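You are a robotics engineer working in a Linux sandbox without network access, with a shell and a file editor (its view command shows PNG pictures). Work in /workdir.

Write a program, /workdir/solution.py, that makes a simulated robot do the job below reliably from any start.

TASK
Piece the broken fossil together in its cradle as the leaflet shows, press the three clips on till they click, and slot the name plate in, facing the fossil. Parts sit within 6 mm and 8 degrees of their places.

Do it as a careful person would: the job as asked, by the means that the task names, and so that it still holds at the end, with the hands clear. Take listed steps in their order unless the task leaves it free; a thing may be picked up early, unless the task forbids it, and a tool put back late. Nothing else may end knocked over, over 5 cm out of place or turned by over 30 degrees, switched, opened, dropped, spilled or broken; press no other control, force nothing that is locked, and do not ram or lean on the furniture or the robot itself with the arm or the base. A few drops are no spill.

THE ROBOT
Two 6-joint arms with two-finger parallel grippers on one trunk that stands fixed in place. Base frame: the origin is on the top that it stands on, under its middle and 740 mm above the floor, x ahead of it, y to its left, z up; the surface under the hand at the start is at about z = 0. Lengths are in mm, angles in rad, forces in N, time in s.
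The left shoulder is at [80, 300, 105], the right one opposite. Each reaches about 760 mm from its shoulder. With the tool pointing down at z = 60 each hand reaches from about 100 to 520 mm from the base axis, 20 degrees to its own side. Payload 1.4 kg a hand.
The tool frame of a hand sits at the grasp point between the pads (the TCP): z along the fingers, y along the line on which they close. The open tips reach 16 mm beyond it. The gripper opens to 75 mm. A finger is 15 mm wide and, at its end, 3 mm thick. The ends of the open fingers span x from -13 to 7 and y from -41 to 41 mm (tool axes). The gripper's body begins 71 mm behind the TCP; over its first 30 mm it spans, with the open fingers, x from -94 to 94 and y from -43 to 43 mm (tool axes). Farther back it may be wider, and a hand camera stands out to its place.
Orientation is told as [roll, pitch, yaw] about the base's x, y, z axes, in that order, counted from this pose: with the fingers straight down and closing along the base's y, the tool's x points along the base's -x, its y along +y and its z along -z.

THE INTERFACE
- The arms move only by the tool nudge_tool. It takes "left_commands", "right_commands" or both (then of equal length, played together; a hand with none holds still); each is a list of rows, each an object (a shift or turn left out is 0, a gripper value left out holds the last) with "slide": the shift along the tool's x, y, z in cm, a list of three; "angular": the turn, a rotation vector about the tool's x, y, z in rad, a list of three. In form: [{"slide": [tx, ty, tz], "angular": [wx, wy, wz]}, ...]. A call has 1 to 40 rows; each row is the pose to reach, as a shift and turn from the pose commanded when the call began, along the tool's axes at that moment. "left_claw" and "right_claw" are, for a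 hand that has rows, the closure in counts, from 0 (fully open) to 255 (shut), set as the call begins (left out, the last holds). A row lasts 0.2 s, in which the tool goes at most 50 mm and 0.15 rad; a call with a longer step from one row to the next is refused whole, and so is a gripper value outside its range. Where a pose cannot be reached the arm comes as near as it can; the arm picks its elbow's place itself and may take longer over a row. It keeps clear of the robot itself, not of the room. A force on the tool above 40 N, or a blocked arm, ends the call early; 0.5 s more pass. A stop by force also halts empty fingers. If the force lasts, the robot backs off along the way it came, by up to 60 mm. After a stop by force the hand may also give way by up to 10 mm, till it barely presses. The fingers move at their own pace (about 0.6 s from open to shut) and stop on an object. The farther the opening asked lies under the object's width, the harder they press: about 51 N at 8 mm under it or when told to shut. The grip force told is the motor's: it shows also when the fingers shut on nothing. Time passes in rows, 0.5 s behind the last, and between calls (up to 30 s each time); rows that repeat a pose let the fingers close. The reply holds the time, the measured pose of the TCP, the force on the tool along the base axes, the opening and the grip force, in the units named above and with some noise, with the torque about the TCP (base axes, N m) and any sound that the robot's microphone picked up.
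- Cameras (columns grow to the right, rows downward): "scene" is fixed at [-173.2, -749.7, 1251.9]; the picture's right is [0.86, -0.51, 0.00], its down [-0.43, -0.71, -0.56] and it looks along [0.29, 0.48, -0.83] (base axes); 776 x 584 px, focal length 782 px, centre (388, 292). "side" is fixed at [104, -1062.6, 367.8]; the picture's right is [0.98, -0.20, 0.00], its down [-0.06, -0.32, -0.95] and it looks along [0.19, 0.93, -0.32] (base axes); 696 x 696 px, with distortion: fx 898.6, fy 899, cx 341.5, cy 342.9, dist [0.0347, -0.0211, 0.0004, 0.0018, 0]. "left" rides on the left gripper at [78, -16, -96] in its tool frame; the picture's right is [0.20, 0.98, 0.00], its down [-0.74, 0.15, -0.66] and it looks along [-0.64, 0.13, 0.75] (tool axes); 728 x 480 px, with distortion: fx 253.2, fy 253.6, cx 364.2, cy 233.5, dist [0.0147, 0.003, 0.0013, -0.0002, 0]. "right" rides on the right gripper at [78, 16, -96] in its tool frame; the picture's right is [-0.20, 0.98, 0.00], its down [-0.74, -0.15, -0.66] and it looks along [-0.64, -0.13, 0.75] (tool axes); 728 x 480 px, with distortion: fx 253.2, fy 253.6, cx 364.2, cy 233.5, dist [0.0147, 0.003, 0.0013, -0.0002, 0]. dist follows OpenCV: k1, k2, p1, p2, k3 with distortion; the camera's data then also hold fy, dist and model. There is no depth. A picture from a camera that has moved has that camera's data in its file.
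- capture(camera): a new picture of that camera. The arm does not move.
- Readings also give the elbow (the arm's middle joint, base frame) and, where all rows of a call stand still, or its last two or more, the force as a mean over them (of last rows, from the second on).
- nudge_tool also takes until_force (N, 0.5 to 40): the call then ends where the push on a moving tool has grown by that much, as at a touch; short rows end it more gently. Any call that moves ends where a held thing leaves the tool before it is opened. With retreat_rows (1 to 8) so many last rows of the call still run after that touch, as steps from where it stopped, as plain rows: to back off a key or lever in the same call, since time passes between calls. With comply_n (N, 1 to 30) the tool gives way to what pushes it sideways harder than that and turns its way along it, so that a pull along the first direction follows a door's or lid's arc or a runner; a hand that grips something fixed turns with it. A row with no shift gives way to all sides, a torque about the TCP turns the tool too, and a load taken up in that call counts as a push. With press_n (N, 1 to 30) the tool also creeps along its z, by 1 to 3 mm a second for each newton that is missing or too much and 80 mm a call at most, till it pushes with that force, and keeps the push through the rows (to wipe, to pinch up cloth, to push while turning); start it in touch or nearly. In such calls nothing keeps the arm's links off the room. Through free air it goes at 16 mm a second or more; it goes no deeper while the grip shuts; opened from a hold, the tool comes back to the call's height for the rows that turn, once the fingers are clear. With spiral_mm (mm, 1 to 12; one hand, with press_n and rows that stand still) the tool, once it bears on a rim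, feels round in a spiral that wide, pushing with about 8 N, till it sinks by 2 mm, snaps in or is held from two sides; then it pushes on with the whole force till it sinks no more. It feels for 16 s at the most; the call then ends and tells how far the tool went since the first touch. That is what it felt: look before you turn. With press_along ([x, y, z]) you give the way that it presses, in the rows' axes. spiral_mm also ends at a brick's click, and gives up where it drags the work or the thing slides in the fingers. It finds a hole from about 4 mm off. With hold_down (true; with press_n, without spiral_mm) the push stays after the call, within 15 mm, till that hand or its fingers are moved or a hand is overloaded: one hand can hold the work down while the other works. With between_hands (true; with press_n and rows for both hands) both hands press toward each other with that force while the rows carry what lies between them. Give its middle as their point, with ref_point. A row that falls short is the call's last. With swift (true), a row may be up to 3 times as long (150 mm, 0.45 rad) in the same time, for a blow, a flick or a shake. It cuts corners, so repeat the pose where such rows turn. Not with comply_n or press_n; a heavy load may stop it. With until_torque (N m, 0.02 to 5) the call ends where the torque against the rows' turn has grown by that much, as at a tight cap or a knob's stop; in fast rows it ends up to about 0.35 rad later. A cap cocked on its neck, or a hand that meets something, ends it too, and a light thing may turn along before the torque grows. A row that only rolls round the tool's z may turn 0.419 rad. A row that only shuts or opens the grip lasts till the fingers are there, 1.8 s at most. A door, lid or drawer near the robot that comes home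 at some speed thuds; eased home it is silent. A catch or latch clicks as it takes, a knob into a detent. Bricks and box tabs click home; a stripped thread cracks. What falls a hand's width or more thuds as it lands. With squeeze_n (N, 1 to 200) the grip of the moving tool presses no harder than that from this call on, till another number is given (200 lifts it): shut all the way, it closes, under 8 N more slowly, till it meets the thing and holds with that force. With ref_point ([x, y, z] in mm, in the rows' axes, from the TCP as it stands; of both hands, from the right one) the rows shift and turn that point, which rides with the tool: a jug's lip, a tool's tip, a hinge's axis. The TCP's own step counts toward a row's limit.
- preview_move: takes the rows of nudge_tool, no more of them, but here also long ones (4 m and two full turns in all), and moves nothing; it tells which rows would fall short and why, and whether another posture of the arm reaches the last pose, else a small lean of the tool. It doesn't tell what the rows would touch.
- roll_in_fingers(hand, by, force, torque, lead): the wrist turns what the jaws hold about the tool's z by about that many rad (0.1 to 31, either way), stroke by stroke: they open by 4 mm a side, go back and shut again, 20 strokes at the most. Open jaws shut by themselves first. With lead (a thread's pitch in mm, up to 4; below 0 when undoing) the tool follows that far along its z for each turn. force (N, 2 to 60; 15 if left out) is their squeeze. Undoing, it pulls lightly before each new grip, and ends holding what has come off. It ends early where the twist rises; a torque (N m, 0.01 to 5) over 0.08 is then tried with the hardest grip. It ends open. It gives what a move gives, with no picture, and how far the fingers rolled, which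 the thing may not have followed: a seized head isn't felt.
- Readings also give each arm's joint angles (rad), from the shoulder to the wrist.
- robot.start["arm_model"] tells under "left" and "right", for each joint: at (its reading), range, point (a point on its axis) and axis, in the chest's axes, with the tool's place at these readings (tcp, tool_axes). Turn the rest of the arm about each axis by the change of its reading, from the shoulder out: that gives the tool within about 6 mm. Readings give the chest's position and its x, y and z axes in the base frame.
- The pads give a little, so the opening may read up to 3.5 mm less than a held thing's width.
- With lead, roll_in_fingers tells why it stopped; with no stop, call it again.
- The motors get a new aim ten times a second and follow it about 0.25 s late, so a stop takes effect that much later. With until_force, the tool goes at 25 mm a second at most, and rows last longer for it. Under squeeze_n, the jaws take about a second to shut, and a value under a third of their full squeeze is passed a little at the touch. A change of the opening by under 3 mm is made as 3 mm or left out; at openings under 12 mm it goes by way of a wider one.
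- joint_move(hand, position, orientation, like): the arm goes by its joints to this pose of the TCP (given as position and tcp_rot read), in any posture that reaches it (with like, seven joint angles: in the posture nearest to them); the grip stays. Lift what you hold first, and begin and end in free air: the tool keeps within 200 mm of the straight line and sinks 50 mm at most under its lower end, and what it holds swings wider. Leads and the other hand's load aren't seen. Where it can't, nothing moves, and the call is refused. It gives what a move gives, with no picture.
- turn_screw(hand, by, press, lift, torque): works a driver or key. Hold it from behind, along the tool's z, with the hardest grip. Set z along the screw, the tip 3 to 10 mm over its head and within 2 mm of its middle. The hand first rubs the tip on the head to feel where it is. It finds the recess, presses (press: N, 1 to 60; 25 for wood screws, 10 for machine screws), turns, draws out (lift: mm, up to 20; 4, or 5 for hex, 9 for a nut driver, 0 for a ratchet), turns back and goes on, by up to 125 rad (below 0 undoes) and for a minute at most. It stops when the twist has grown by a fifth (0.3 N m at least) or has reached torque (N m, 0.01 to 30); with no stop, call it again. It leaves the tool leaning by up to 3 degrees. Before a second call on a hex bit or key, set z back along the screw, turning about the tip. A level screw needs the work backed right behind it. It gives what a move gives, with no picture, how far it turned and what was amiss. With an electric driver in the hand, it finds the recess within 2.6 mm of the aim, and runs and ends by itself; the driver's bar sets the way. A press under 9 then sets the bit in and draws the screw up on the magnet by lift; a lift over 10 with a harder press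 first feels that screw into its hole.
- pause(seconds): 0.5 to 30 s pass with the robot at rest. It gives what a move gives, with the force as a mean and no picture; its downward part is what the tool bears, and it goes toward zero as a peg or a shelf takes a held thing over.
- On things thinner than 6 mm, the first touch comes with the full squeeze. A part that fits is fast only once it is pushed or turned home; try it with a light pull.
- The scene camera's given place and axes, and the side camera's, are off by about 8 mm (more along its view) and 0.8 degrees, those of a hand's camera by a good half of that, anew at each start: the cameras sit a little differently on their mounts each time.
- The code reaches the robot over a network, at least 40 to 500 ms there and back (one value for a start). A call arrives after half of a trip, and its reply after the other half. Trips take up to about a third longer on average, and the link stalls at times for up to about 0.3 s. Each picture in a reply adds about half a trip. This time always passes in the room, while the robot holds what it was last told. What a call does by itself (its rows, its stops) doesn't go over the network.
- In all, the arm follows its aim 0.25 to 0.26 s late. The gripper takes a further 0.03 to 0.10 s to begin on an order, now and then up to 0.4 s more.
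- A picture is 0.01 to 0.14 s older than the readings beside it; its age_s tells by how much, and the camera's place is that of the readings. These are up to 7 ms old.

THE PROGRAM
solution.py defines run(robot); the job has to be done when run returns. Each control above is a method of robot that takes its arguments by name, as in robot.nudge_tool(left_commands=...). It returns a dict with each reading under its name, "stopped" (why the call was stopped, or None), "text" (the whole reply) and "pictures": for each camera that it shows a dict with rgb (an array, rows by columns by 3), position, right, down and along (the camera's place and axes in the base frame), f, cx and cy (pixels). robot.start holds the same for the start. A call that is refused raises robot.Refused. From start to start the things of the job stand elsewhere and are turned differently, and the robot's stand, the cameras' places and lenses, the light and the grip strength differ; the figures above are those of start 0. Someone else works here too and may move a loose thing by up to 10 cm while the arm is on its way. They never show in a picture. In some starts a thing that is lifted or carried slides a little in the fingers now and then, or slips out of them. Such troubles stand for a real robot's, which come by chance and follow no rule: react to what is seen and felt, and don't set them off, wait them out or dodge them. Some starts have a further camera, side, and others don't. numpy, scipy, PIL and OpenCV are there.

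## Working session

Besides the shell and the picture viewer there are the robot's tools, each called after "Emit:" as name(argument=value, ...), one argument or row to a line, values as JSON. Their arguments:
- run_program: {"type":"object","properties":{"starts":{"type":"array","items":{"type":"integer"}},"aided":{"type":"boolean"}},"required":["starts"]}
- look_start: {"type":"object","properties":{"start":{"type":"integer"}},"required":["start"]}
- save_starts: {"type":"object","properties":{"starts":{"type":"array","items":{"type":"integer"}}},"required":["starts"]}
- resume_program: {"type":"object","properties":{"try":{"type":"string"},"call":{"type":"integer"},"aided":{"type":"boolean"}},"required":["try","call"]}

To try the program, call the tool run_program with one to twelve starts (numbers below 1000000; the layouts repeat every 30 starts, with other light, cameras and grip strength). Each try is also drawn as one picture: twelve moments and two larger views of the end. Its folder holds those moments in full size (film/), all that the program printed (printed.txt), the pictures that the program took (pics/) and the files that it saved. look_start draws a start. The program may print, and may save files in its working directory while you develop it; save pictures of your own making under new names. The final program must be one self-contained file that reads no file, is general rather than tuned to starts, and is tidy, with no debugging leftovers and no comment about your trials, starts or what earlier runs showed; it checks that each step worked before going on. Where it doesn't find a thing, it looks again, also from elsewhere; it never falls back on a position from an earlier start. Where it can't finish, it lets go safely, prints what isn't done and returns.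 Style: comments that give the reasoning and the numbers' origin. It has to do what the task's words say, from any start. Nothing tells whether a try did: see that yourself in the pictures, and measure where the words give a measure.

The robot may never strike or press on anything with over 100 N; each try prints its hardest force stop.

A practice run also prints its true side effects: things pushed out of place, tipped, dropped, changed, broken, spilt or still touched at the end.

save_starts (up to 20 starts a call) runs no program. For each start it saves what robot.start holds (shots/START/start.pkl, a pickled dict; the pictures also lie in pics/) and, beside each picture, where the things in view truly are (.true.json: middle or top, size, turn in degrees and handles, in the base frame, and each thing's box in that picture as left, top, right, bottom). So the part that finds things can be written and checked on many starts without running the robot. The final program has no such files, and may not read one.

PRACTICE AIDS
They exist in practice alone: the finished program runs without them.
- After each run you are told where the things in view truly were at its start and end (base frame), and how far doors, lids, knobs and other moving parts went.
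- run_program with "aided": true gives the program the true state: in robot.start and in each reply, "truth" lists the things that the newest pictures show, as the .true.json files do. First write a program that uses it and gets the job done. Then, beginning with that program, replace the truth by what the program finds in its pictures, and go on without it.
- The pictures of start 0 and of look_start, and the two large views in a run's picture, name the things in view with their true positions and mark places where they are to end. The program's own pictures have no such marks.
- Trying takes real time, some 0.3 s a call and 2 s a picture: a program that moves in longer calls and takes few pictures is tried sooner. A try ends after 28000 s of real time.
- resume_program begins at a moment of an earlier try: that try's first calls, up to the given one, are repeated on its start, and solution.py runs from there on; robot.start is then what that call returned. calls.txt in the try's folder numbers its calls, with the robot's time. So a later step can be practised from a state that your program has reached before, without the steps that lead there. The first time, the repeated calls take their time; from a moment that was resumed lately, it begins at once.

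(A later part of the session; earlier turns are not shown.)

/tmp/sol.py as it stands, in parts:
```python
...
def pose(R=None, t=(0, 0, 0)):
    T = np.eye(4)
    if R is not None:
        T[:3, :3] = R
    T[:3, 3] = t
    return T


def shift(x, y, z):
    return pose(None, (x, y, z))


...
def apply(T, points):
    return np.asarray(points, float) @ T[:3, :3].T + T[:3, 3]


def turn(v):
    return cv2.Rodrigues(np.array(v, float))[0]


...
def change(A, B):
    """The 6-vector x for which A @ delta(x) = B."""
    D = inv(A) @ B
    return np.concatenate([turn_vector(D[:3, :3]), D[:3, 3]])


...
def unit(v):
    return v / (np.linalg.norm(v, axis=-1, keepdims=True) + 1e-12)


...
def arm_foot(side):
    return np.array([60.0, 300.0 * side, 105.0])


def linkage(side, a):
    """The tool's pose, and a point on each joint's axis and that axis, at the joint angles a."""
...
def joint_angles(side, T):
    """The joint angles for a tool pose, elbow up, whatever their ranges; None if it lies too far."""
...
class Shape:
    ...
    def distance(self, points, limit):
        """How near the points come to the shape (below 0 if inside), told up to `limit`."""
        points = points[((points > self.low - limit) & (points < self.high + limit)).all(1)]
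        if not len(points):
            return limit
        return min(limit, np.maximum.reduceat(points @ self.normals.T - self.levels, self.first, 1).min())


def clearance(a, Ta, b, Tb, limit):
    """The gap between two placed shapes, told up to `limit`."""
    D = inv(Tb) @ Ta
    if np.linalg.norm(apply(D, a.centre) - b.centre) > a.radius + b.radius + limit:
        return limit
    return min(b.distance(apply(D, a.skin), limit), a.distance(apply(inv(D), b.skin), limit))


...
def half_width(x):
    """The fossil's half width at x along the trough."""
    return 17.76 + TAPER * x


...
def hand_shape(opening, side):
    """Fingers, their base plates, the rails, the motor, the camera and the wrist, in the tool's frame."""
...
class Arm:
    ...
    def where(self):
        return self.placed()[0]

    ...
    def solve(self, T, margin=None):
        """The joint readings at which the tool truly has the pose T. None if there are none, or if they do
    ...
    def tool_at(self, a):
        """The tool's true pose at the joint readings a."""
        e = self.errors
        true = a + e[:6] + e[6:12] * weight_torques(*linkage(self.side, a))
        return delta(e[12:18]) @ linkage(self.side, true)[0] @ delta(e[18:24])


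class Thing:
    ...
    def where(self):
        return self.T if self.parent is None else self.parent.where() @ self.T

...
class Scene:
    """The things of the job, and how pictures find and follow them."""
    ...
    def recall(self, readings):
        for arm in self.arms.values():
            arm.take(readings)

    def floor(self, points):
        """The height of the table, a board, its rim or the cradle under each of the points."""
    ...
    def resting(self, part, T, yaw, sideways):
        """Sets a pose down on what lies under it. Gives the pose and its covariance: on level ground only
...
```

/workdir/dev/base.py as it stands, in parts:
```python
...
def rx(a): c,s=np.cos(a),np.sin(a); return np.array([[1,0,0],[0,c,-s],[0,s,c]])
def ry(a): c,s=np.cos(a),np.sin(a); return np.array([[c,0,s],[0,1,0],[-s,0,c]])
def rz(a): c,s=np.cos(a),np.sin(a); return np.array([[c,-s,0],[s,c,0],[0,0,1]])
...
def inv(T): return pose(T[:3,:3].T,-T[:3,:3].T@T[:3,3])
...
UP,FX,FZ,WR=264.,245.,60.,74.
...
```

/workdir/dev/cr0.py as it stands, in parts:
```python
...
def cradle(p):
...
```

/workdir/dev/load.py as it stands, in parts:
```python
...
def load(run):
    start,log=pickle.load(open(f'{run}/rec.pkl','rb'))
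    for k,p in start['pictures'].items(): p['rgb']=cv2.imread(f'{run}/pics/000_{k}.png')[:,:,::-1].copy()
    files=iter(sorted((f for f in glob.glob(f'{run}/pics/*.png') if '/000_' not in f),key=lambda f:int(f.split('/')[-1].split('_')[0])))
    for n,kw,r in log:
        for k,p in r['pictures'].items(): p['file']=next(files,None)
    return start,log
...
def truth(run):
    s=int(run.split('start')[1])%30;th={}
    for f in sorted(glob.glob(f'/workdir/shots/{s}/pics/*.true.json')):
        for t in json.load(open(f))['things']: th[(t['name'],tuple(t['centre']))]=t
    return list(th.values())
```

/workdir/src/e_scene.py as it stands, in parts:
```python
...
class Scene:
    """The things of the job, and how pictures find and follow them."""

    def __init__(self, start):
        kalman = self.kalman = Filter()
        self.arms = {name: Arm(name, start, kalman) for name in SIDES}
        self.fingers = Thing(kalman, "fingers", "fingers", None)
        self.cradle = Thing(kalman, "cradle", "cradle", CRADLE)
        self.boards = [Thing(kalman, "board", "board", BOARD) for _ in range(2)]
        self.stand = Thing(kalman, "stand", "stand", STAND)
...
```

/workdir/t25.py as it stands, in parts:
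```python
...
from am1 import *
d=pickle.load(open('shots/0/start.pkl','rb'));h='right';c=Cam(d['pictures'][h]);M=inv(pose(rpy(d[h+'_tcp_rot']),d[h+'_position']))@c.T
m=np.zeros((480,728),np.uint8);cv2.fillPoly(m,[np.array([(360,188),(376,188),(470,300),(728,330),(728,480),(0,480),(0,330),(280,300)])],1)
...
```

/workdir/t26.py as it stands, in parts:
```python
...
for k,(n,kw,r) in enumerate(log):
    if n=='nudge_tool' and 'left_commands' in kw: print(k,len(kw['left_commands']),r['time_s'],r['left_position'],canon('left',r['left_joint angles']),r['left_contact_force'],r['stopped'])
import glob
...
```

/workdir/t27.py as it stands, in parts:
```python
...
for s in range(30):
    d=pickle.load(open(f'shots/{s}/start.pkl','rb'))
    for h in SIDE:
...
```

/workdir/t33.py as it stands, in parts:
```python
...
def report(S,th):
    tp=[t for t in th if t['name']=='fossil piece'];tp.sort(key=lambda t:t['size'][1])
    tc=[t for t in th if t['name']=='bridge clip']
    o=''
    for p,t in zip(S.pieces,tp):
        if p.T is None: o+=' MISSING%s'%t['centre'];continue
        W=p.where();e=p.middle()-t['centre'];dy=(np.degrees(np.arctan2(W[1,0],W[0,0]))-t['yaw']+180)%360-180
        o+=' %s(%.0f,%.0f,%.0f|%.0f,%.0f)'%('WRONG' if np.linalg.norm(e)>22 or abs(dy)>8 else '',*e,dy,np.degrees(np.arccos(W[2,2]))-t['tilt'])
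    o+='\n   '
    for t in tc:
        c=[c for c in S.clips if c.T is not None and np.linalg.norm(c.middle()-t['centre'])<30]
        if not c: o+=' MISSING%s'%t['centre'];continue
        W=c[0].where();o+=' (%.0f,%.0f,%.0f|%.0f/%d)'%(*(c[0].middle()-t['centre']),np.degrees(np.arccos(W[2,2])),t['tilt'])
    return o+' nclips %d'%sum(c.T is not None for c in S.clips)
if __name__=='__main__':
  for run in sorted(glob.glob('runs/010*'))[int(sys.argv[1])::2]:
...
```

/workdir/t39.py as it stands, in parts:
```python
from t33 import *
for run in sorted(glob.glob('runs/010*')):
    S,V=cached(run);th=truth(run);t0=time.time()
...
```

View /workdir/v/a.png

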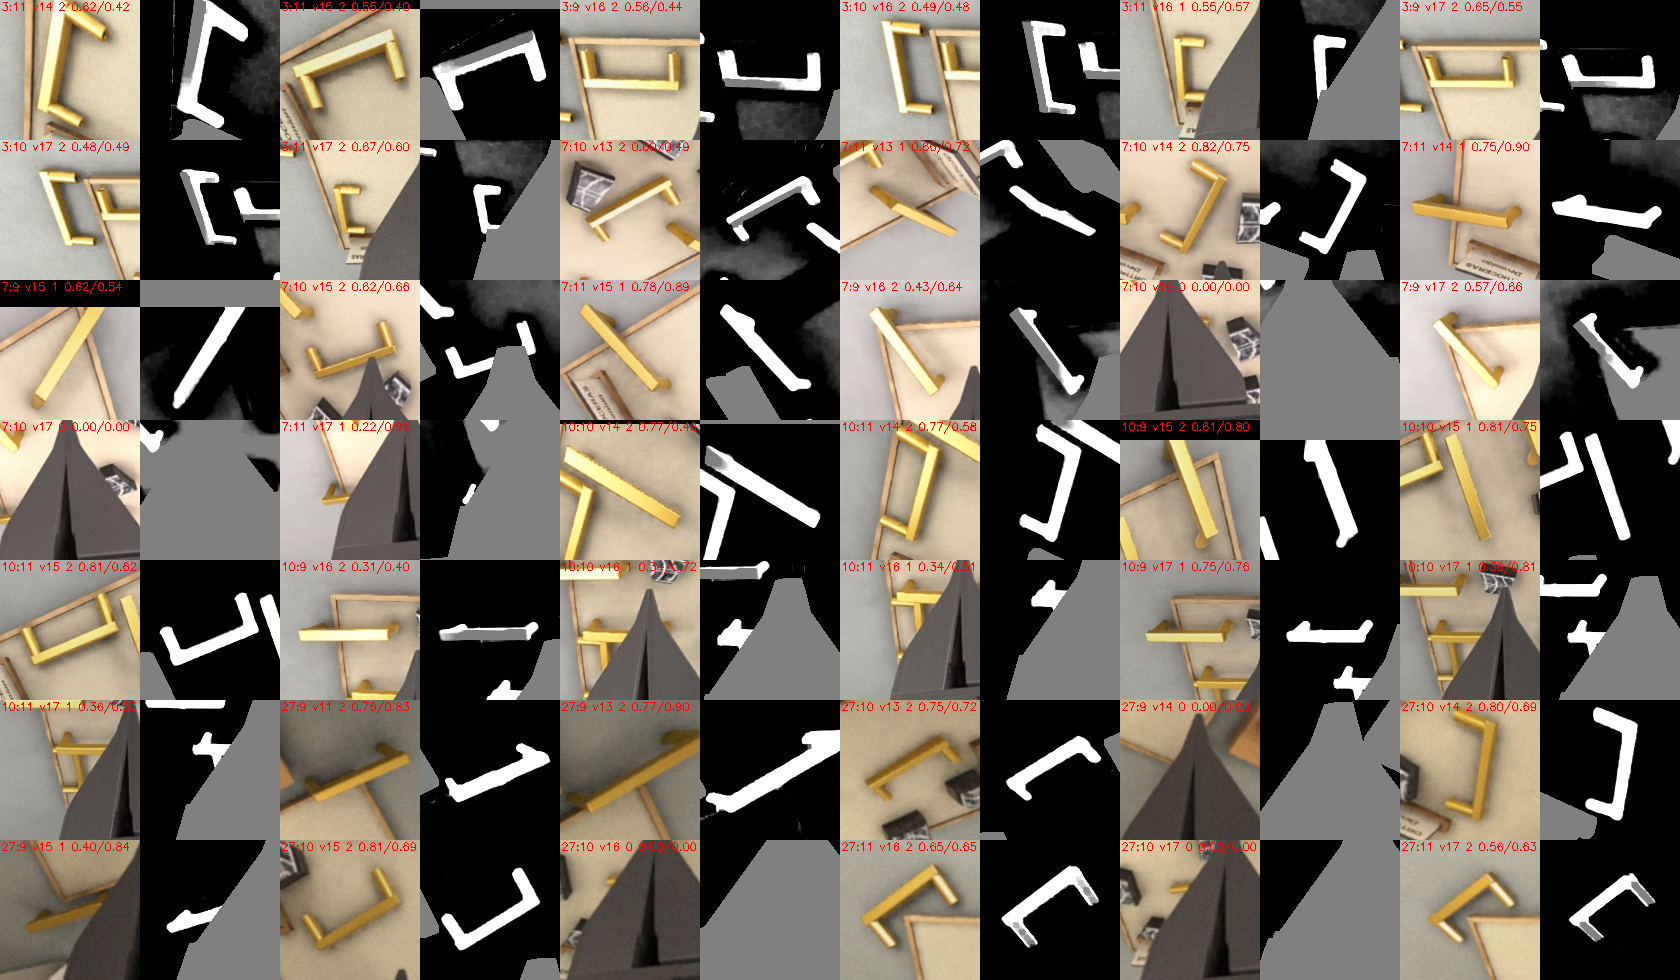

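```bash
cd /workdir && cat > src/f_planning.py <<'E'


# ------------------------------------------------------------------------------------- planning

Grip = collections.namedtuple("Grip", "G width cost")  # G is the tool's pose in the part's frame
TIP, TIP_HALF = 16.0, 6.3  # how far the fingers reach beyond the TCP, and their ends' half width
CARRY = 68.0  # hands and loads travel above this height; the plate in its stand, the tallest thing, is 55
MARGIN = 0.03  # kept from the joints' limits, for corrections
PLAY = (16, 9)  # how much wider than a part the fingers open to take it: in the open, and in a tight place


def grip_family(tips, down, across, width, tilts, cost=0.0):
    """The fingers reach along `down` till their lowest corner is level with `tips`, and close along
    `across`: both ways round, and tilted about the line on which they close."""
    down = np.array(down, float)
    for flip, tilt in itertools.product((1, -1), sorted({s * t for t in tilts for s in (1, -1)})):
        y = flip * np.array(across, float)
        R = np.c_[np.cross(y, down), y, down] @ ry(tilt)
        yield Grip(pose(R, tips - down * TIP_HALF * abs(math.sin(tilt)) - TIP * R[:, 2]), width, cost + 3 * tilt ** 2)


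@functools.lru_cache(None)
def grips(shape):
    if shape is CLIP:
        # It goes on held across its bar, with the tips clear of the fossil. One that lies on its side
        # is taken by a leg or by the bar's other two faces.
        family = [g for y in (0, -14, 14) for g in grip_family((0, y, 24.2), -UP, (1, 0, 0), 10.1, (0, 0.25, 0.5), abs(y) / 10)]
        for x, y in itertools.product((1, -1), (1, -1)):
            for z in (6, 12):
                family += grip_family((3.3 * x, STUD_Y * y, z), (x, 0, 0), (0, 1, 0), 10.4, (0, 0.3), 0.5)
            family += grip_family((3.3 * x, 19 * y, 27.8), (x, 0, 0), UP, 8.0, (0, 0.3, 0.6))
    elif shape is PLATE:
        family = [g for x in (0, -20, 20)
                  for g in grip_family((x, 0, 27), -UP, (0, 1, 0), 3.8, (0, 0.25, 0.5, 0.75, 1), abs(x) / 40)]
    else:
        # A piece is held where its two sides face each other, with the tips 3 mm above the trough's rim.
        k = PIECES.index(shape)
        x = half_width(PIECE_X[k]) * (abs(CUTS[k]) - abs(CUTS[k + 1])) / 2
        family = grip_family((x, 0, 7.5), -UP, (0, 1, 0), 2 * half_width(PIECE_X[k] + x), (0, 0.15, 0.3, 0.45, 0.6))
    return [g for g in family if clearance(hand_shape(round(g.width + 4), 1), g.G, shape, np.eye(4), 2) > 1]


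Hold = collections.namedtuple("Hold", "arm grip cost opening")
Step = collections.namedtuple("Step", "hold kind T taker")  # kind: "home", "down" or "pass"; T is the part's pose


class Planner:
    """Which arm can take what and how, and by which way it gets there."""

    def __init__(self, scene):
        self.scene = scene

    def raised(self, arm, T, height, slack=0.0):
        """The joints for a tool pose moved up by a height. The reach shrinks with height, so from 8 mm
        on the tool may lean outward about its tips, and by `slack` anyway. Gives (joints, lean) or None."""
        tips = apply(T, [0, 0, TIP])
        axis = unit(np.cross(tips - arm_foot(arm.side), UP))
        most = slack + 0.008 * max(0, height - 8)
        for lean in np.arange(0, most + 1e-6, 0.02):
            a = arm.solve(pose(turn(lean * axis), tips + height * UP) @ shift(*-tips) @ T, MARGIN)
            if a is not None:
                return a, lean
        return None

    def room(self, arm, a, far):
        """How far a posture keeps from what no picture measures. The leaflet leans back at 54 degrees from
        behind the work (x = far), a wall may stand 150 mm beside the outermost thing, and the scene
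        camera's pole rises between the arms."""
        T, points, _ = linkage(arm.side, a)
        hand = apply(arm.tool_at(a), hand_shape(40, arm.side).corners)
        edge = max([455] + [(apply(t.where(), t.shape.corners)[:, 1] * arm.side).max() + 150 for t in self.scene.found()])
        spheres = np.vstack([np.c_[hand, np.zeros(len(hand))], np.c_[points[2:5], (45, 60, 60)]])
        x, y, z, radius = spheres.T
        return min((0.81 * (max(far, 425) - x) + 0.59 * z - radius).min(), (edge - y * arm.side - radius).min(),
                   (np.hypot(x - 15, y) - 70 - radius).min())

    def far_edge(self, point):
        """The leaflet stands behind all things, so it is at least this far off at a point of the work."""
        under = [t for t in [self.scene.cradle, *self.scene.boards]
                 if t.T is not None and (abs(apply(inv(t.T), point))[:2] < t.shape.high[:2] + 20).all()]
        return 30 + max([point[0] + 20] + [apply(t.T, t.shape.corners)[:, 0].max() for t in under])

    def gap(self, shape, T, but, limit=8.0):
        """The gaps of a placed shape: to table, boards and cradle, and to the loose things."""
        gaps = [apply(T, shape.corners)[:, 2].min(), limit]
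        for thing in self.scene.found():
            if thing is not but and not isinstance(thing.parent, Arm):
                loose = thing in self.scene.parts and not thing.done
                gaps[loose] = min(gaps[loose], clearance(shape, T, thing.shape, thing.where(), limit))
        return gaps

    def reach(self, arm, T, grip, slack):
        """A quick test of the joints alone: the cost of holding a part at T, or None."""
        tool = T @ grip.G
        if tool[2, 2] > -0.5:
            return None
        low = self.raised(arm, tool, 0, slack)
        high = low and self.raised(arm, tool, 8, slack)
        if not high:
            return None
        spare = np.minimum(high[0] - LOWEST, HIGHEST - high[0]).min()
        return Hold(arm, grip, grip.cost + 25 * high[1] + 6 * max(0.0, 0.2 - spare), None)

    def hold(self, arm, part, T, grip, slack, plays):
        """The same with all obstacles, for the fingers opened by one of the plays."""
        hold = self.reach(arm, T, grip, slack)
        if hold is None:
            return None
        postures = [self.raised(arm, T @ grip.G, h, slack) for h in (0, 14, 30, 55)]
        if None in postures or min(self.room(arm, a, self.far_edge(T[:3, 3])) for a, _ in postures) < 0:
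            return None
        options = []
        for k, play in enumerate(plays):
            shape = hand_shape(round(grip.width + play), arm.side)
            fixed, loose = np.min([self.gap(shape, arm.tool_at(a), part) for a, _ in postures[:3]], 0)
            if fixed > 0 and loose > 0.5:
                options.append(hold._replace(cost=hold.cost + 0.5 * k + 3 / loose, opening=grip.width + play))
                if loose > 5:
                    break
        return min(options, key=lambda h: h.cost, default=None)

    def holds(self, part, T, slack, plays, candidates):
        found = (self.hold(arm, part, T, grip, slack, plays) for arm, grip in candidates)
        return sorted(filter(None, found), key=lambda h: h.cost)

    def resting_places(self, part):
        """Upright poses on level ground with room all round."""
        for x, y in itertools.product(range(130, 401, 22), range(-330, 331, 22)):
            ring = np.array([x, y, 0]) + [(0, 0, 0)] + (part.shape.radius + 4) * rod(0, 0, 1, 0, 0, STEEL)[0]
            heights = self.scene.floor(ring)
            if np.ptp(heights) == 0 and heights[0] in (0, BOARD_FLOOR):
                free = min([self.scene.cradle.shape.distance(apply(inv(self.scene.cradle.T), ring), 30)]
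                           + [t.shape.distance(apply(inv(t.where()), ring + 12 * UP), 30) for t in self.scene.parts
                              if t is not part and t.T is not None and not isinstance(t.parent, Arm)])
                if free > 6:
                    yield np.array([x, y, heights[0]]), 8 / free + (heights[0] == 0) * 0.3

    def by_table(self, part, starts, ends):
        """The best way to set a part down so that it can be taken again with one of the end holds."""
        def best(holds, T):
            tried = (self.reach(h.arm, T, h.grip, 0) and (h.cost + self.reach(h.arm, T, h.grip, 0).cost, h) for h in holds)
            return min(filter(None, tried), key=lambda t: t[0], default=None)

        def few(holds):
            """The best hold of each arm and way round."""
            kinds = {(h.arm, np.sign(h.grip.G[:3, 1]).argmax() if False else tuple(h.grip.G[:3, 1].round())): h for h in holds[::-1]}
            return list(kinds.values())

        starts, ends, options = few(starts), few(ends), []
        for place, cost in self.resting_places(part):
            for yaw in np.radians(range(0, 360, 20)):
                T = pose(rz(yaw), place)
                giver = best(starts, T)
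                taker = giver and best(ends, T)
                if taker:
                    options.append((cost + giver[0] + taker[0], T, giver[1], taker[1]))
        for cost, T, giver, taker in sorted(options, key=lambda o: o[0])[:40]:
            if self.hold(giver.arm, part, T, giver.grip, 0, PLAY[:1]) and self.hold(taker.arm, part, T, taker.grip, 0, PLAY[:1]):
                return cost, Step(giver, "down", T, taker)
        return None

    def by_hand(self, part, starts, ends):
        """The best way to pass a part to the other hand: between the arms, the hands coming from both sides."""
        pairs = sorted(((g, t) for g in starts for t in ends if g.arm is not t.arm), key=lambda p: p[0].cost + p[1].cost)
        options = []
        for giver, taker in pairs:
            a, b = giver.grip.G[:3, 2], taker.grip.G[:3, 2]
            if a @ b > 0.6 or len(options) > 30:
                continue
            hands = [hand_shape(round(h.grip.width + PLAY[0]), h.arm.side) for h in (giver, taker)]
            if clearance(hands[0], giver.grip.G, hands[1], taker.grip.G, 6) < 5:
                continue
            z, y = -unit(a + b), unit(b - a) * giver.arm.side
            level = pose(np.array([np.cross(y, z), y, z])) @ shift(*-part.shape.centre)
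            for x, yaw, pitch, roll in itertools.product((250, 310), (0, -0.4, 0.4), (0, -0.4), (0, -0.3, 0.3)):
                T = pose(rz(yaw) @ ry(pitch) @ rx(roll), (x, 0, 125)) @ level
                postures = [(h.arm, h.arm.solve(T @ h.grip.G @ shift(0, 0, -back), 0.12))
                            for h in (giver, taker) for back in (0, 45)]
                if all(q is not None and self.room(arm, q, 0) > 0
                       and apply(arm.tool_at(q), hands[0].corners)[:, 2].min() > CARRY for arm, q in postures):
                    spare = min(np.minimum(q - LOWEST, HIGHEST - q).min() for _, q in postures)
                    options.append((giver.cost + taker.cost + 6 * max(0.0, 0.35 - spare), Step(giver, "pass", T, taker)))
        return min(options, key=lambda o: o[0], default=None)

    def next_step(self, part, goal):
        """How to hold a part, and where to bring it next. None if there is no way."""
        everything = list(itertools.product(self.scene.arms.values(), grips(part.shape)))
        if isinstance(part.parent, Arm):
            starts = [Hold(part.parent, part.grip._replace(G=inv(part.T), cost=0), 0, None)]
        else:
            starts = self.holds(part, part.where(), 0.12, PLAY, everything)
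        slack = 0.08 if part.kind == "piece" else 0
        options = []
        for start in starts:
            end = self.hold(start.arm, part, goal, start.grip, slack, (1,))
            if end:
                options.append((start.cost + end.cost, Step(start, "home", goal, None)))
        if options and min(o[0] for o in options) < 5:
            return min(options, key=lambda o: o[0])[1]
        ends = self.holds(part, goal, slack, (1,), everything)
        if part.kind != "plate":
            options.append(self.by_table(part, starts, ends))
        if part.kind != "piece" and not any(options):
            options.append(self.by_hand(part, starts, ends))
        if not any(options):
            upright = [Hold(arm, grip, grip.cost, None) for arm, grip in everything if grip.G[2, 2] < -0.8]
            options.append(self.by_hand(part, starts, upright) if part.kind != "piece" else None)
        options = [(cost + 2 * (step.kind != "home"), step) for cost, step in filter(None, options)]
        return min(options, key=lambda o: o[0])[1] if options else None
E
cat > t40.py <<'E'
from dev.load import *
def layout(s,seed=None):
    st=pickle.load(open(f'shots/{s}/start.pkl','rb'));S=Scene(st);th=truth('start%d'%s)
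    if seed is not None:
        rng=np.random.default_rng(seed)
        for a in S.arms.values(): a.errors[:6]+=rng.normal(size=6)*Arm.DEVIATION[:6]*0.8
    def P(t,sh,z=None):
        R=rz(np.radians(t['yaw']))@ry(np.pi/2 if t['tilt']>60 else 0);T=pose(R,np.array(t['centre'])-R@sh.centre)
        if z is not None: T[2,3]=z
        return T
    I=np.eye(6)
    S.cradle.put(P([t for t in th if 'cradle' in t['name']][0],CRADLE,0),I)
    for b,t in zip(S.boards,[t for t in th if 'board' in t['name']]): b.put(P(t,BOARD,0),I)
    tp=[t for t in th if t['name']=='fossil piece'];tp.sort(key=lambda t:t['size'][1])
    if len(tp)<9 or len([t for t in th if t['name']=='bridge clip'])<3: print('incomplete truth',len(tp))
    for p,t in list(zip(S.pieces,tp))+list(zip(S.clips,[t for t in th if t['name']=='bridge clip'])):
        p.put(S.resting(p,P(t,p.shape),0.1,1)[0],I)
    T=P([t for t in th if 'plate' in t['name']][0],PLATE,9);S.plate.put(T,I);S.stand.put(T,I)
    return S
def simulate(s,seed=None):
    S=layout(s,seed);PL=Planner(S);C=S.cradle.T;out='%2d '%s;t0=time.time()
    todo=[(S.pieces[k],C@shift(PIECE_X[k],TROUGH_Y,DECK+.3),'p%d'%k) for k in range(8,-1,-1)]+[(c,C@shift(x,TROUGH_Y,DECK),'c') for c,x in zip(S.clips,STUDS_X)]+[(S.plate,C@shift(0,SLOT_Y,DECK),'P')]
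    for part,goal,nm in todo:
        if part.T is None: continue
        out+=' '+nm+':'
        for n in range(4):
            g=goal
            if part.kind=='clip':
                steps=[PL.next_step(part,goal@pose(rz(a))) for a in(0,np.pi)];steps=[x for x in steps if x]
                st=min(steps,key=lambda x:['home','down','pass'].index(x.kind)) if steps else None
            else: st=PL.next_step(part,goal)
            if st is None: out+='FAIL';break
            out+=st.hold.arm.name[0].upper()+{'home':'','down':'v','pass':'>'}[st.kind]
            if st.hold.cost>3: out+='(%.0f)'%st.hold.cost
            if st.kind=='pass': part.put(inv(st.taker.grip.G),np.eye(6),st.taker.arm);part.grip=st.taker.grip
            else: part.put(st.T,np.eye(6))
            if st.kind=='home': break
        part.put(goal,np.eye(6));part.done=True
    print(out,'%.0fs'%(time.time()-t0),flush=True)
if __name__=='__main__':
    for s in sys.argv[1:]: simulate(int(s))
E
export OMP_NUM_THREADS=1 OPENBLAS_NUM_THREADS=1; timeout 550 python t40.py 0 1 2
```

```text
 0  p8:L p7:R p6:LvR p5:L p4:R p3:L p2:LvL p1:R p0:L c:R c:R c:R>L P:R 11s
 1  p8:L p7:R p6:L p5:L p4:R p3:L p2:L p1:R p0:L c:R>L c:R c:R>L P:R 8s
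 2  p8:R p7:R p6:R p5:R p4:RvR p3:R p2:LvR p1:RvR p0:LvR c:R c:R c:R P:R 11s
```

```bash
cd /workdir && export OMP_NUM_THREADS=1 OPENBLAS_NUM_THREADS=1; (timeout 570 python t40.py $(seq 3 2 29) > /tmp/o0 2>&1 & sleep 1; timeout 570 python t40.py $(seq 4 2 29) > /tmp/o1 2>&1; wait); cat /tmp/o0 /tmp/o1
```

```text
 3  p8:R p7:R p6:R p5:R p4:R p3:LvR p2:R p1:R p0:R c:R>L c:R>L c:R>L P:R 16s
 5  p8:L p7:R p6:L p5:L p4:R p3:L p2:L p1:RvR p0:L c:R c:R>L c:R>L P:R 12s
 7  p8:LvR p7:R p6:L p5:LvR p4:R p3:L p2:L p1:R p0:L c:R c:R>L c:R P:R 12s
 9  p8:R p7:R p6:L p5:L p4:R p3:L p2:L p1:R p0:L c:R>LvR c:R c:R>L P:R 12s
11  p8:L p7:RvR p6:L p5:L p4:R p3:L p2:L p1:R p0:FAIL c:R c:R>L c:R>L P:R 10s
13  p8:R p7:R p6:R p5:L p4:R p3:L p2:L p1:R p0:R c:R>L c:R>L c:R P:R 8s
15  p8:R p7:R p6:L p5:L p4:RvR p3:R p2:L p1:R p0:L c:R c:R>L c:R P:R 8s
17  p8:L p7:R p6:L p5:LvL p4:R p3:L p2:L p1:R p0:L c:R c:R c:R P:R 6s
19  p8:L p7:RvR p6:L p5:L p4:R p3:L p2:L p1:R p0:L c:R c:R>L c:R>L P:R 8s
21  p8:R p7:R p6:LvR p5:R(3) p4:R p3:R p2:LvR p1:R p0:R c:R>L c:R c:R>LvR P:R 18s
23  p8:L p7:RvR p6:L p5:L p4:R p3:R p2:L p1:RvR p0:L c:R>L c:R c:R>L P:R 12s
25  p8:L p7:R p6:L p5:L p4:R p3:L p2:L p1:R p0:R c:R c:R>L c:R P:R 5s
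27  p8:R p7:R p6:R p5:R p4:R p3:R p2:L p1:R(3) p0:L c:R c:R>L c:R>L P:R 11s
29  p8:L p7:RvR p6:L p5:LvL p4:R p3:L p2:L p1:R p0:L c:R c:R c:R>L P:R 14s
 4  p8:L p7:R p6:L p5:L p4:R p3:L p2:L p1:RvL p0:L c:R c:R>L c:R P:R 8s
 6  p8:L p7:R p6:L p5:L p4:RvR p3:LvR p2:L p1:R p0:R c:R>L c:R c:R P:R 13s
 8  p8:L p7:R p6:L p5:LvR p4:R p3:R p2:L p1:R p0:LvR c:R>L c:R c:R>L P:R 12s
10  p8:LvR p7:RvR p6:R p5:LvR p4:R p3:R p2:LvR p1:R p0:LvR c:R c:R c:R>L P:R 20s
12  p8:L p7:R p6:L p5:L p4:R p3:L p2:L p1:R p0:L c:R c:R c:R>L P:R 8s
14  p8:R p7:R p6:R p5:R p4:R p3:L p2:L p1:R p0:L c:R c:R>L c:R>L P:R 11s
16  p8:L p7:R p6:L p5:L p4:R p3:L p2:L p1:R p0:L c:R c:R c:R>L P:R 5s
18  p8:L p7:R p6:L p5:L p4:R p3:L p2:L p1:RvR p0:R c:R>L c:R>L c:R P:R 9s
20  p8:L p7:RvR p6:L p5:L p4:R p3:R p2:L p1:R p0:L c:R c:R>L c:R>L P:R 10s
22  p8:L p7:R p6:L p5:LvL p4:R p3:L p2:L p1:R p0:LvL c:R>L c:R>L c:R P:R 12s
24  p8:L p7:R p6:LvR p5:L p4:R p3:R p2:LvR p1:R p0:L c:R>LvR c:R c:R>L P:R 13s
26  p8:L p7:R p6:L p5:L p4:R p3:L p2:L p1:R p0:L c:R c:R c:R>L P:R 5s
28  p8:L p7:R p6:L p5:L p4:R p3:LvL p2:L p1:R p0:L c:R c:L>R c:R>L P:R 10s
```

```bash
cd /workdir && cat > t41.py <<'E'
from t40 import *
S=layout(11);PL=Planner(S);C=S.cradle.T
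for k in range(8,0,-1): S.pieces[k].put(C@shift(PIECE_X[k],TROUGH_Y,DECK+.3),np.eye(6));S.pieces[k].done=True
p=S.pieces[0];goal=C@shift(PIECE_X[0],TROUGH_Y,DECK+.3);print(p.T,goal,C)
ev=list(itertools.product(S.arms.values(),grips(p.shape)))
print([(h.arm.name,round(h.cost,1)) for h in PL.holds(p,p.T,.12,PLAY,ev)]);print([(h.arm.name,round(h.cost,1)) for h in PL.holds(p,goal,.08,(1,),ev)])
for arm,g in ev:
    h=PL.reach(arm,goal,g,.08)
    if h:
        po=[PL.raised(arm,goal@g.G,hh,.08) for hh in(0,14,30,55)]
        print(arm.name,g.G[:3,2],[x and round(PL.room(arm,x[0],PL.far_edge(goal[:3,3]))) for x in po],[np.round(PL.gap(hand_shape(round(g.width+1),arm.side),arm.tool_at(x[0]),p),1) for x in po if x])
E
python t41.py
```

```text
[[ -0.99   0.12   0.   400.62]
 [ -0.12  -0.99   0.   151.57]
 [  0.     0.     1.     0.  ]
 [  0.     0.     0.     1.  ]] [[   0.87   -0.5     0.    184.87]
 [   0.5     0.87    0.   -118.78]
 [   0.      0.      1.     26.3 ]
 [   0.      0.      0.      1.  ]] [[  0.87  -0.5    0.   288.  ]
 [  0.5    0.87   0.   -50.  ]
 [  0.     0.     1.     0.  ]
 [  0.     0.     0.     1.  ]]
[]
[('left', np.float64(0.4)), ('left', np.float64(0.4)), ('right', np.float64(0.4)), ('left', np.float64(0.4)), ('left', np.float64(0.4)), ('left', np.float64(0.4)), ('right', np.float64(0.4)), ('right', np.float64(0.4)), ('left', np.float64(0.6)), ('left', np.float64(0.6)), ('right', np.float64(0.6)), ('right', np.float64(0.6)), ('left', np.float64(0.8)), ('left', np.float64(1.0)), ('left', np.float64(1.0)), ('right', np.float64(1.0)), ('left', np.float64(1.1)), ('right', np.float64(1.4)), ('left', np.float64(1.5)), ('right', np.float64(1.5)), ('left', np.float64(2.3)), ('left', np.float64(4.4))]
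left [ 0.56  0.   -0.83] [6, 13, 20, 28] [array([1.7, 8. ]), array([8., 8.]), array([8., 8.]), array([8., 8.])]
left [ 0.43  0.   -0.9 ] [16, 19, 25, 35] [array([2.7, 8. ]), array([8., 8.]), array([8., 8.]), array([8., 8.])]
left [ 0.3   0.   -0.96] [34, 34, 33, 42] [array([2.9, 8. ]), array([8., 8.]), array([8., 8.]), array([8., 8.])]
left [ 0.15  0.   -0.99] [49, 49, 49, 51] [array([1.8, 8. ]), array([6.3, 8. ]), array([8., 8.]), array([8., 8.])]
left [ 0.  0. -1.] [61, 62, 62, 62] [array([0.8, 8. ]), array([5.3, 8. ]), array([8., 8.]), array([8., 8.])]
left [-0.15  0.   -0.99] [72, 73, 73, 73] [array([0.3, 8. ]), array([4.9, 8. ]), array([8., 8.]), array([8., 8.])]
left [-0.3   0.   -0.96] [81, 82, 83, 83] [array([0.1, 8. ]), array([4.6, 8. ]), array([8., 8.]), array([8., 8.])]
left [-0.43  0.   -0.9 ] [89, 90, 91, 91] [array([0., 8.]), array([4.6, 8. ]), array([8., 8.]), array([8., 8.])]
left [-0.56  0.   -0.83] [96, 97, 97, 98] [array([-1.,  8.]), array([4.5, 8. ]), array([8., 8.]), array([8., 8.])]
left [-0.56  0.   -0.83] [72, 73, 73, 73] [array([2., 8.]), array([6., 8.]), array([8., 8.]), array([8., 8.])]
left [-0.43  0.   -0.9 ] [62, 63, 63, 62] [array([2.7, 8. ]), array([5.9, 8. ]), array([8., 8.]), array([8., 8.])]
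left [-0.3   0.   -0.96] [50, 51, 51, 49] [array([2.9, 8. ]), array([5.9, 8. ]), array([8., 8.]), array([8., 8.])]
left [-0.15  0.   -0.99] [36, 37, 37, 35] [array([2.6, 8. ]), array([5.7, 8. ]), array([8., 8.]), array([8., 8.])]
left [ 0.  0. -1.] [21, 21, 21, 22] [array([2.9, 8. ]), array([5.6, 8. ]), array([8., 8.]), array([8., 8.])]
left [ 0.15  0.   -0.99] [4, 4, 3, 12] [array([3., 8.]), array([6.3, 8. ]), array([8., 8.]), array([8., 8.])]
left [ 0.3   0.   -0.96] [-15, -12, -6, 0] [array([2.9, 8. ]), array([6.8, 8. ]), array([8., 8.]), array([8., 8.])]
left [ 0.43  0.   -0.9 ] [-28, -22, -19, -10] [array([2.4, 8. ]), array([8., 8.]), array([8., 8.]), array([8., 8.])]
right [ 0.56  0.   -0.83] [60, 60, 61, 61] [array([2.2, 8. ]), array([8., 8.]), array([8., 8.]), array([8., 8.])]
right [ 0.43  0.   -0.9 ] [66, 66, 66, 66] [array([2.7, 8. ]), array([8., 8.]), array([8., 8.]), array([8., 8.])]
right [ 0.3   0.   -0.96] [75, 75, 75, 75] [array([2.8, 8. ]), array([8., 8.]), array([8., 8.]), array([8., 8.])]
right [ 0.15  0.   -0.99] [81, 81, 81, 81] [array([1.8, 8. ]), array([6.3, 8. ]), array([8., 8.]), array([8., 8.])]
right [ 0.  0. -1.] [81, 81, 81, 81] [array([0.7, 8. ]), array([5.3, 8. ]), array([8., 8.]), array([8., 8.])]
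right [-0.15  0.   -0.99] [81, 81, 81, 81] [array([0.3, 8. ]), array([4.9, 8. ]), array([8., 8.]), array([8., 8.])]
right [-0.3   0.   -0.96] [82, 82, 82, 82] [array([0.1, 8. ]), array([4.6, 8. ]), array([8., 8.]), array([8., 8.])]
right [-0.43  0.   -0.9 ] [86, 86, 86, 89] [array([0., 8.]), array([4.6, 8. ]), array([8., 8.]), array([8., 8.])]
right [-0.56  0.   -0.83] [93, 94, 96, 99] [array([-1.,  8.]), array([4.8, 8. ]), array([8., 8.]), array([8., 8.])]
```

```bash
cd /workdir && cat > t41.py <<'E'
from t40 import *
for s in range(30):
  S=layout(s);PL=Planner(S)
  o='%d'%s
  for p in S.parts:
    ev=list(itertools.product(S.arms.values(),grips(p.shape)))
    H=PL.holds(p,p.T,.12,PLAY,ev)
    if len(H)<3 or H[0].cost>1.2: o+=' | %s %s n%d %s gap %s'%(p.name[:7],p.T[:3,3].round(),len(H),H and round(H[0].cost,1),[round(clearance(p.shape,shift(0,0,0.1)@p.T,b.shape,b.T,30),1) for b in S.boards])
  print(o)
S=layout(11);p=S.pieces[0]
for b in S.boards: print(apply(inv(b.T)@p.T,p.shape.corners[[0,11,12,23]]))
E
python t41.py; python - <<'E'
import cv2
im=cv2.imread('/workdir/shots/11/pics/000_scene.png');cv2.imwrite('/workdir/v/a.png',cv2.resize(im[100:400,250:600],None,fx=3,fy=3,interpolation=cv2.INTER_CUBIC))
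E
```

```text
0
1
2
3
4
5
6
7
8
9
10
11 | piece 1 [401. 152.   0.] n0 [] gap [30, np.float64(3.4)]
12
13
14
15
16
17
18
19
20
21
22
23
24
25
26
27 | piece 2 [ 393. -543.    9.] n3 3.1 gap [np.float64(0.1), 30]
28
29
[[-468.82   91.12    0.  ]
 [-491.24   88.77    0.  ]
 [-463.17   54.06    0.  ]
 [-489.66   61.83    0.  ]]
[[136.06  90.41   0.  ]
 [113.53  89.63   0.  ]
 [139.11  53.05   0.  ]
 [113.22  62.65   0.  ]]
```

View /workdir/v/a.png

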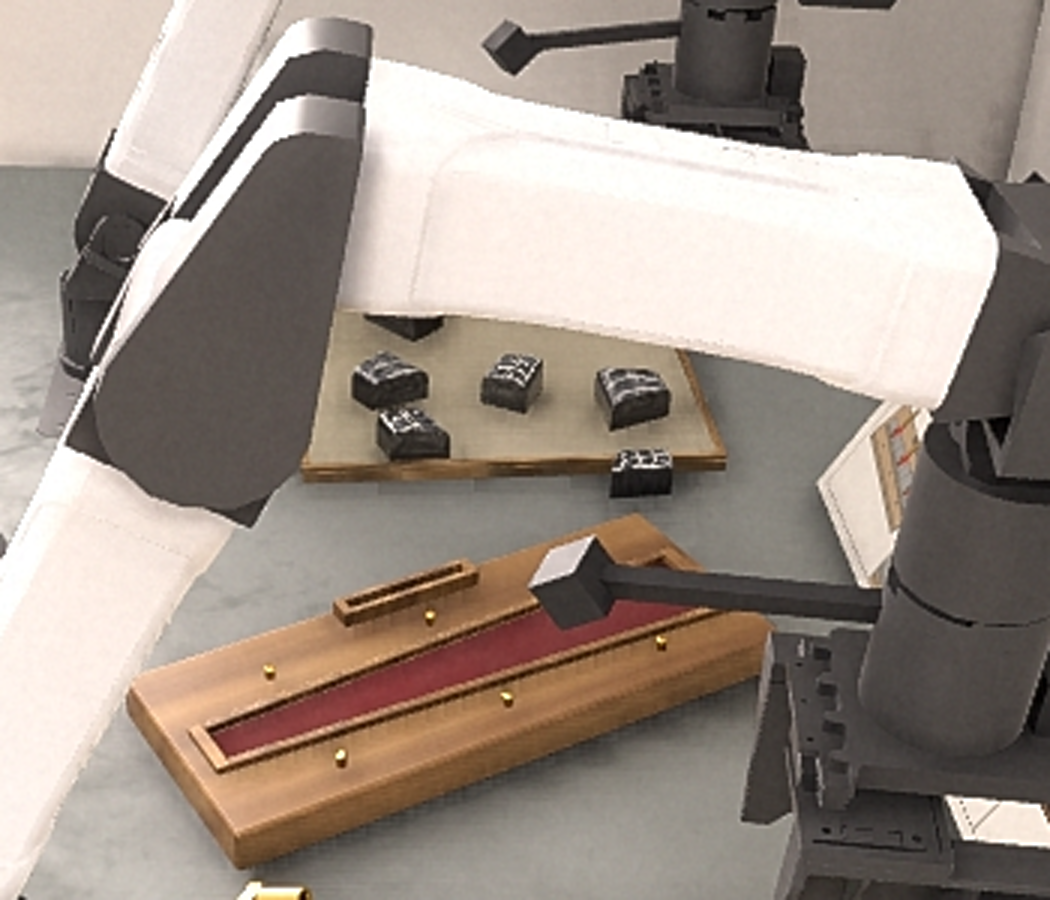

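```bash
cd /workdir && python - <<'E'
from dev.load import *
st,log=load('runs/010_start1');S=Scene(st);last=st
print({k:v for k,v in st['pictures']['left'].items() if k!='rgb'})
for n,kw,r in log[:14]:
    if n=='capture':
        h=kw['camera'];p=r['pictures'][h];a=S.arms[h];u,_,v=np.linalg.svd(np.c_[p['right'],p['down'],p['along']])
        print('cap',change(a.read,pose(u@v,p['position'])@inv(a.mount))*[1e3,1e3,1e3,1,1,1],r.keys() if n=='x' else '')
    else:
        S.recall(r);a=S.arms['left'];print('   ik-q',(joint_angles(1,a.read)-a.joints)*1e3)
print(log[1][2]['text'],log[0][2]['text'])
for run in sorted(glob.glob('runs/010*'))[:6]:
  st,log=load(run);S=Scene(st);cmd={h:a.read for h,a in S.arms.items()};E={h:[] for h in cmd}
  for n,kw,r in log:
    if n!='capture':
        h='left' if 'left_commands' in kw else 'right';row=kw[h+'_commands'][-1];cmd[h]=cmd[h]@pose(turn(row['angular']),np.array(row['slide'])*10);S.recall(r)
        if r['stopped']: cmd[h]=S.arms[h].read
        E[h].append(change(cmd[h],S.arms[h].read)*[1e3,1e3,1e3,1,1,1])
  print(run,[(np.mean(e,0),np.std(e,0)) for e in E.values()][1])
E
```

```text
{'position': array([321.1, 281.2, 209. ]), 'right': array([-0.2 ,  0.98, -0.  ]), 'down': array([0.75, 0.15, 0.65]), 'along': array([ 0.63,  0.13, -0.76]), 'f': 253.2, 'cx': 364.2, 'cy': 233.5, 'fy': 253.6, 'dist': array([ 0.01,  0.  ,  0.  , -0.  ,  0.  ]), 'model': 'radial', 'age_s': 0.118}
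   ik-q [-0.33  1.02 -1.57  2.27  0.44 -0.67]
cap [ 1.28  0.47 -0.57  0.27 -0.12  0.23] 
   ik-q [-0.83 -0.5   1.14 -1.63  1.86  0.02]
cap [ 0.79  1.04  0.14 -0.49  0.08  0.4 ] 
   ik-q [-0.37  0.84 -1.61  1.56 -0.87 -1.56]
cap [ 3.4   1.15 -0.5  -0.6  -0.85 -0.01] 
   ik-q [-0.16  0.97 -0.75  0.44 -0.14 -1.03]
cap [ 2.59  1.47 -1.33 -0.82 -0.37  0.16] 
   ik-q [-1.58 -1.24  0.5  -1.01  0.87 -1.  ]
cap [ 2.15  2.2  -0.26 -0.73 -0.6   0.05] 
   ik-q [-1.81  0.4   0.69 -0.18  1.13  2.66]
cap [ 1.25  1.22  0.28  0.53 -0.28  0.21] 
   ik-q [-0.92  0.13 -0.46  0.87  0.85  0.24]
cap [ 0.45  1.31 -0.61  0.61 -0.79  0.77] 
taken time_s: 2.1
left_position: [359.8, 90.2, 120.6]
left_tcp_rot: [-0.005, -0.003, -0.4]
left_contact_force: [-1.6, 0.6, -1.0]
left_moment: [-0.04, -0.02, -0.02]
left_width: 0.0
left_finger_force: 43.0
left_joint angles: [0.586, 0.548, 0.0, 1.141, 1.447, 1.566, 0.187]
left_elbow: [191.1, 213.1, 329.9]
right_position: [399.3, -296.3, 117.1]
right_tcp_rot: [0.005, 0.028, 0.0]
right_contact_force: [0.6, 0.4, 0.5]
right_moment: [0.02, 0.0, 0.01]
right_width: 74.9
right_finger_force: 0.1
right_joint angles: [0.007, 0.463, 0.0, 1.288, 1.417, 1.566, 0.007]
right_elbow: [198.1, -299.0, 340.9]
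left joints allow a turn about the tool's z of: [2.269, -1.92]
chest position: [-0.0, 0.1, 104.7]
chest axes: [[1.0, 0.0, 0.0], [0.0, 1.0, 0.0], [0.0, 0.0, 1.0]]
runs/010_start1 (array([ 1.62, -1.  , -2.51, -0.54,  0.3 ,  0.33]), array([5.8 , 6.2 , 3.92, 0.71, 1.14, 0.93]))
runs/010_start10 (array([ 3.68, -2.33, -0.86, -0.71,  0.33,  0.52]), array([5.19, 4.79, 5.55, 0.74, 1.16, 0.81]))
runs/010_start12 (array([ 0.2 , -3.23, -2.24, -0.61, -0.42,  0.28]), array([6.  , 4.37, 3.74, 0.99, 0.81, 0.56]))
runs/010_start15 (array([ 0.4 , -2.67, -2.06, -0.64,  0.51,  0.02]), array([4.32, 3.5 , 4.34, 1.07, 1.24, 0.81]))
runs/010_start19 (array([ 0.81, -3.34, -1.2 , -0.34, -0.16,  0.06]), array([6.29, 5.49, 4.61, 0.99, 1.37, 1.03]))
runs/010_start22 (array([ 0.82, -1.34, -0.64,  0.05,  0.55, -0.44]), array([6.62, 4.97, 4.01, 0.99, 1.07, 0.85]))
```

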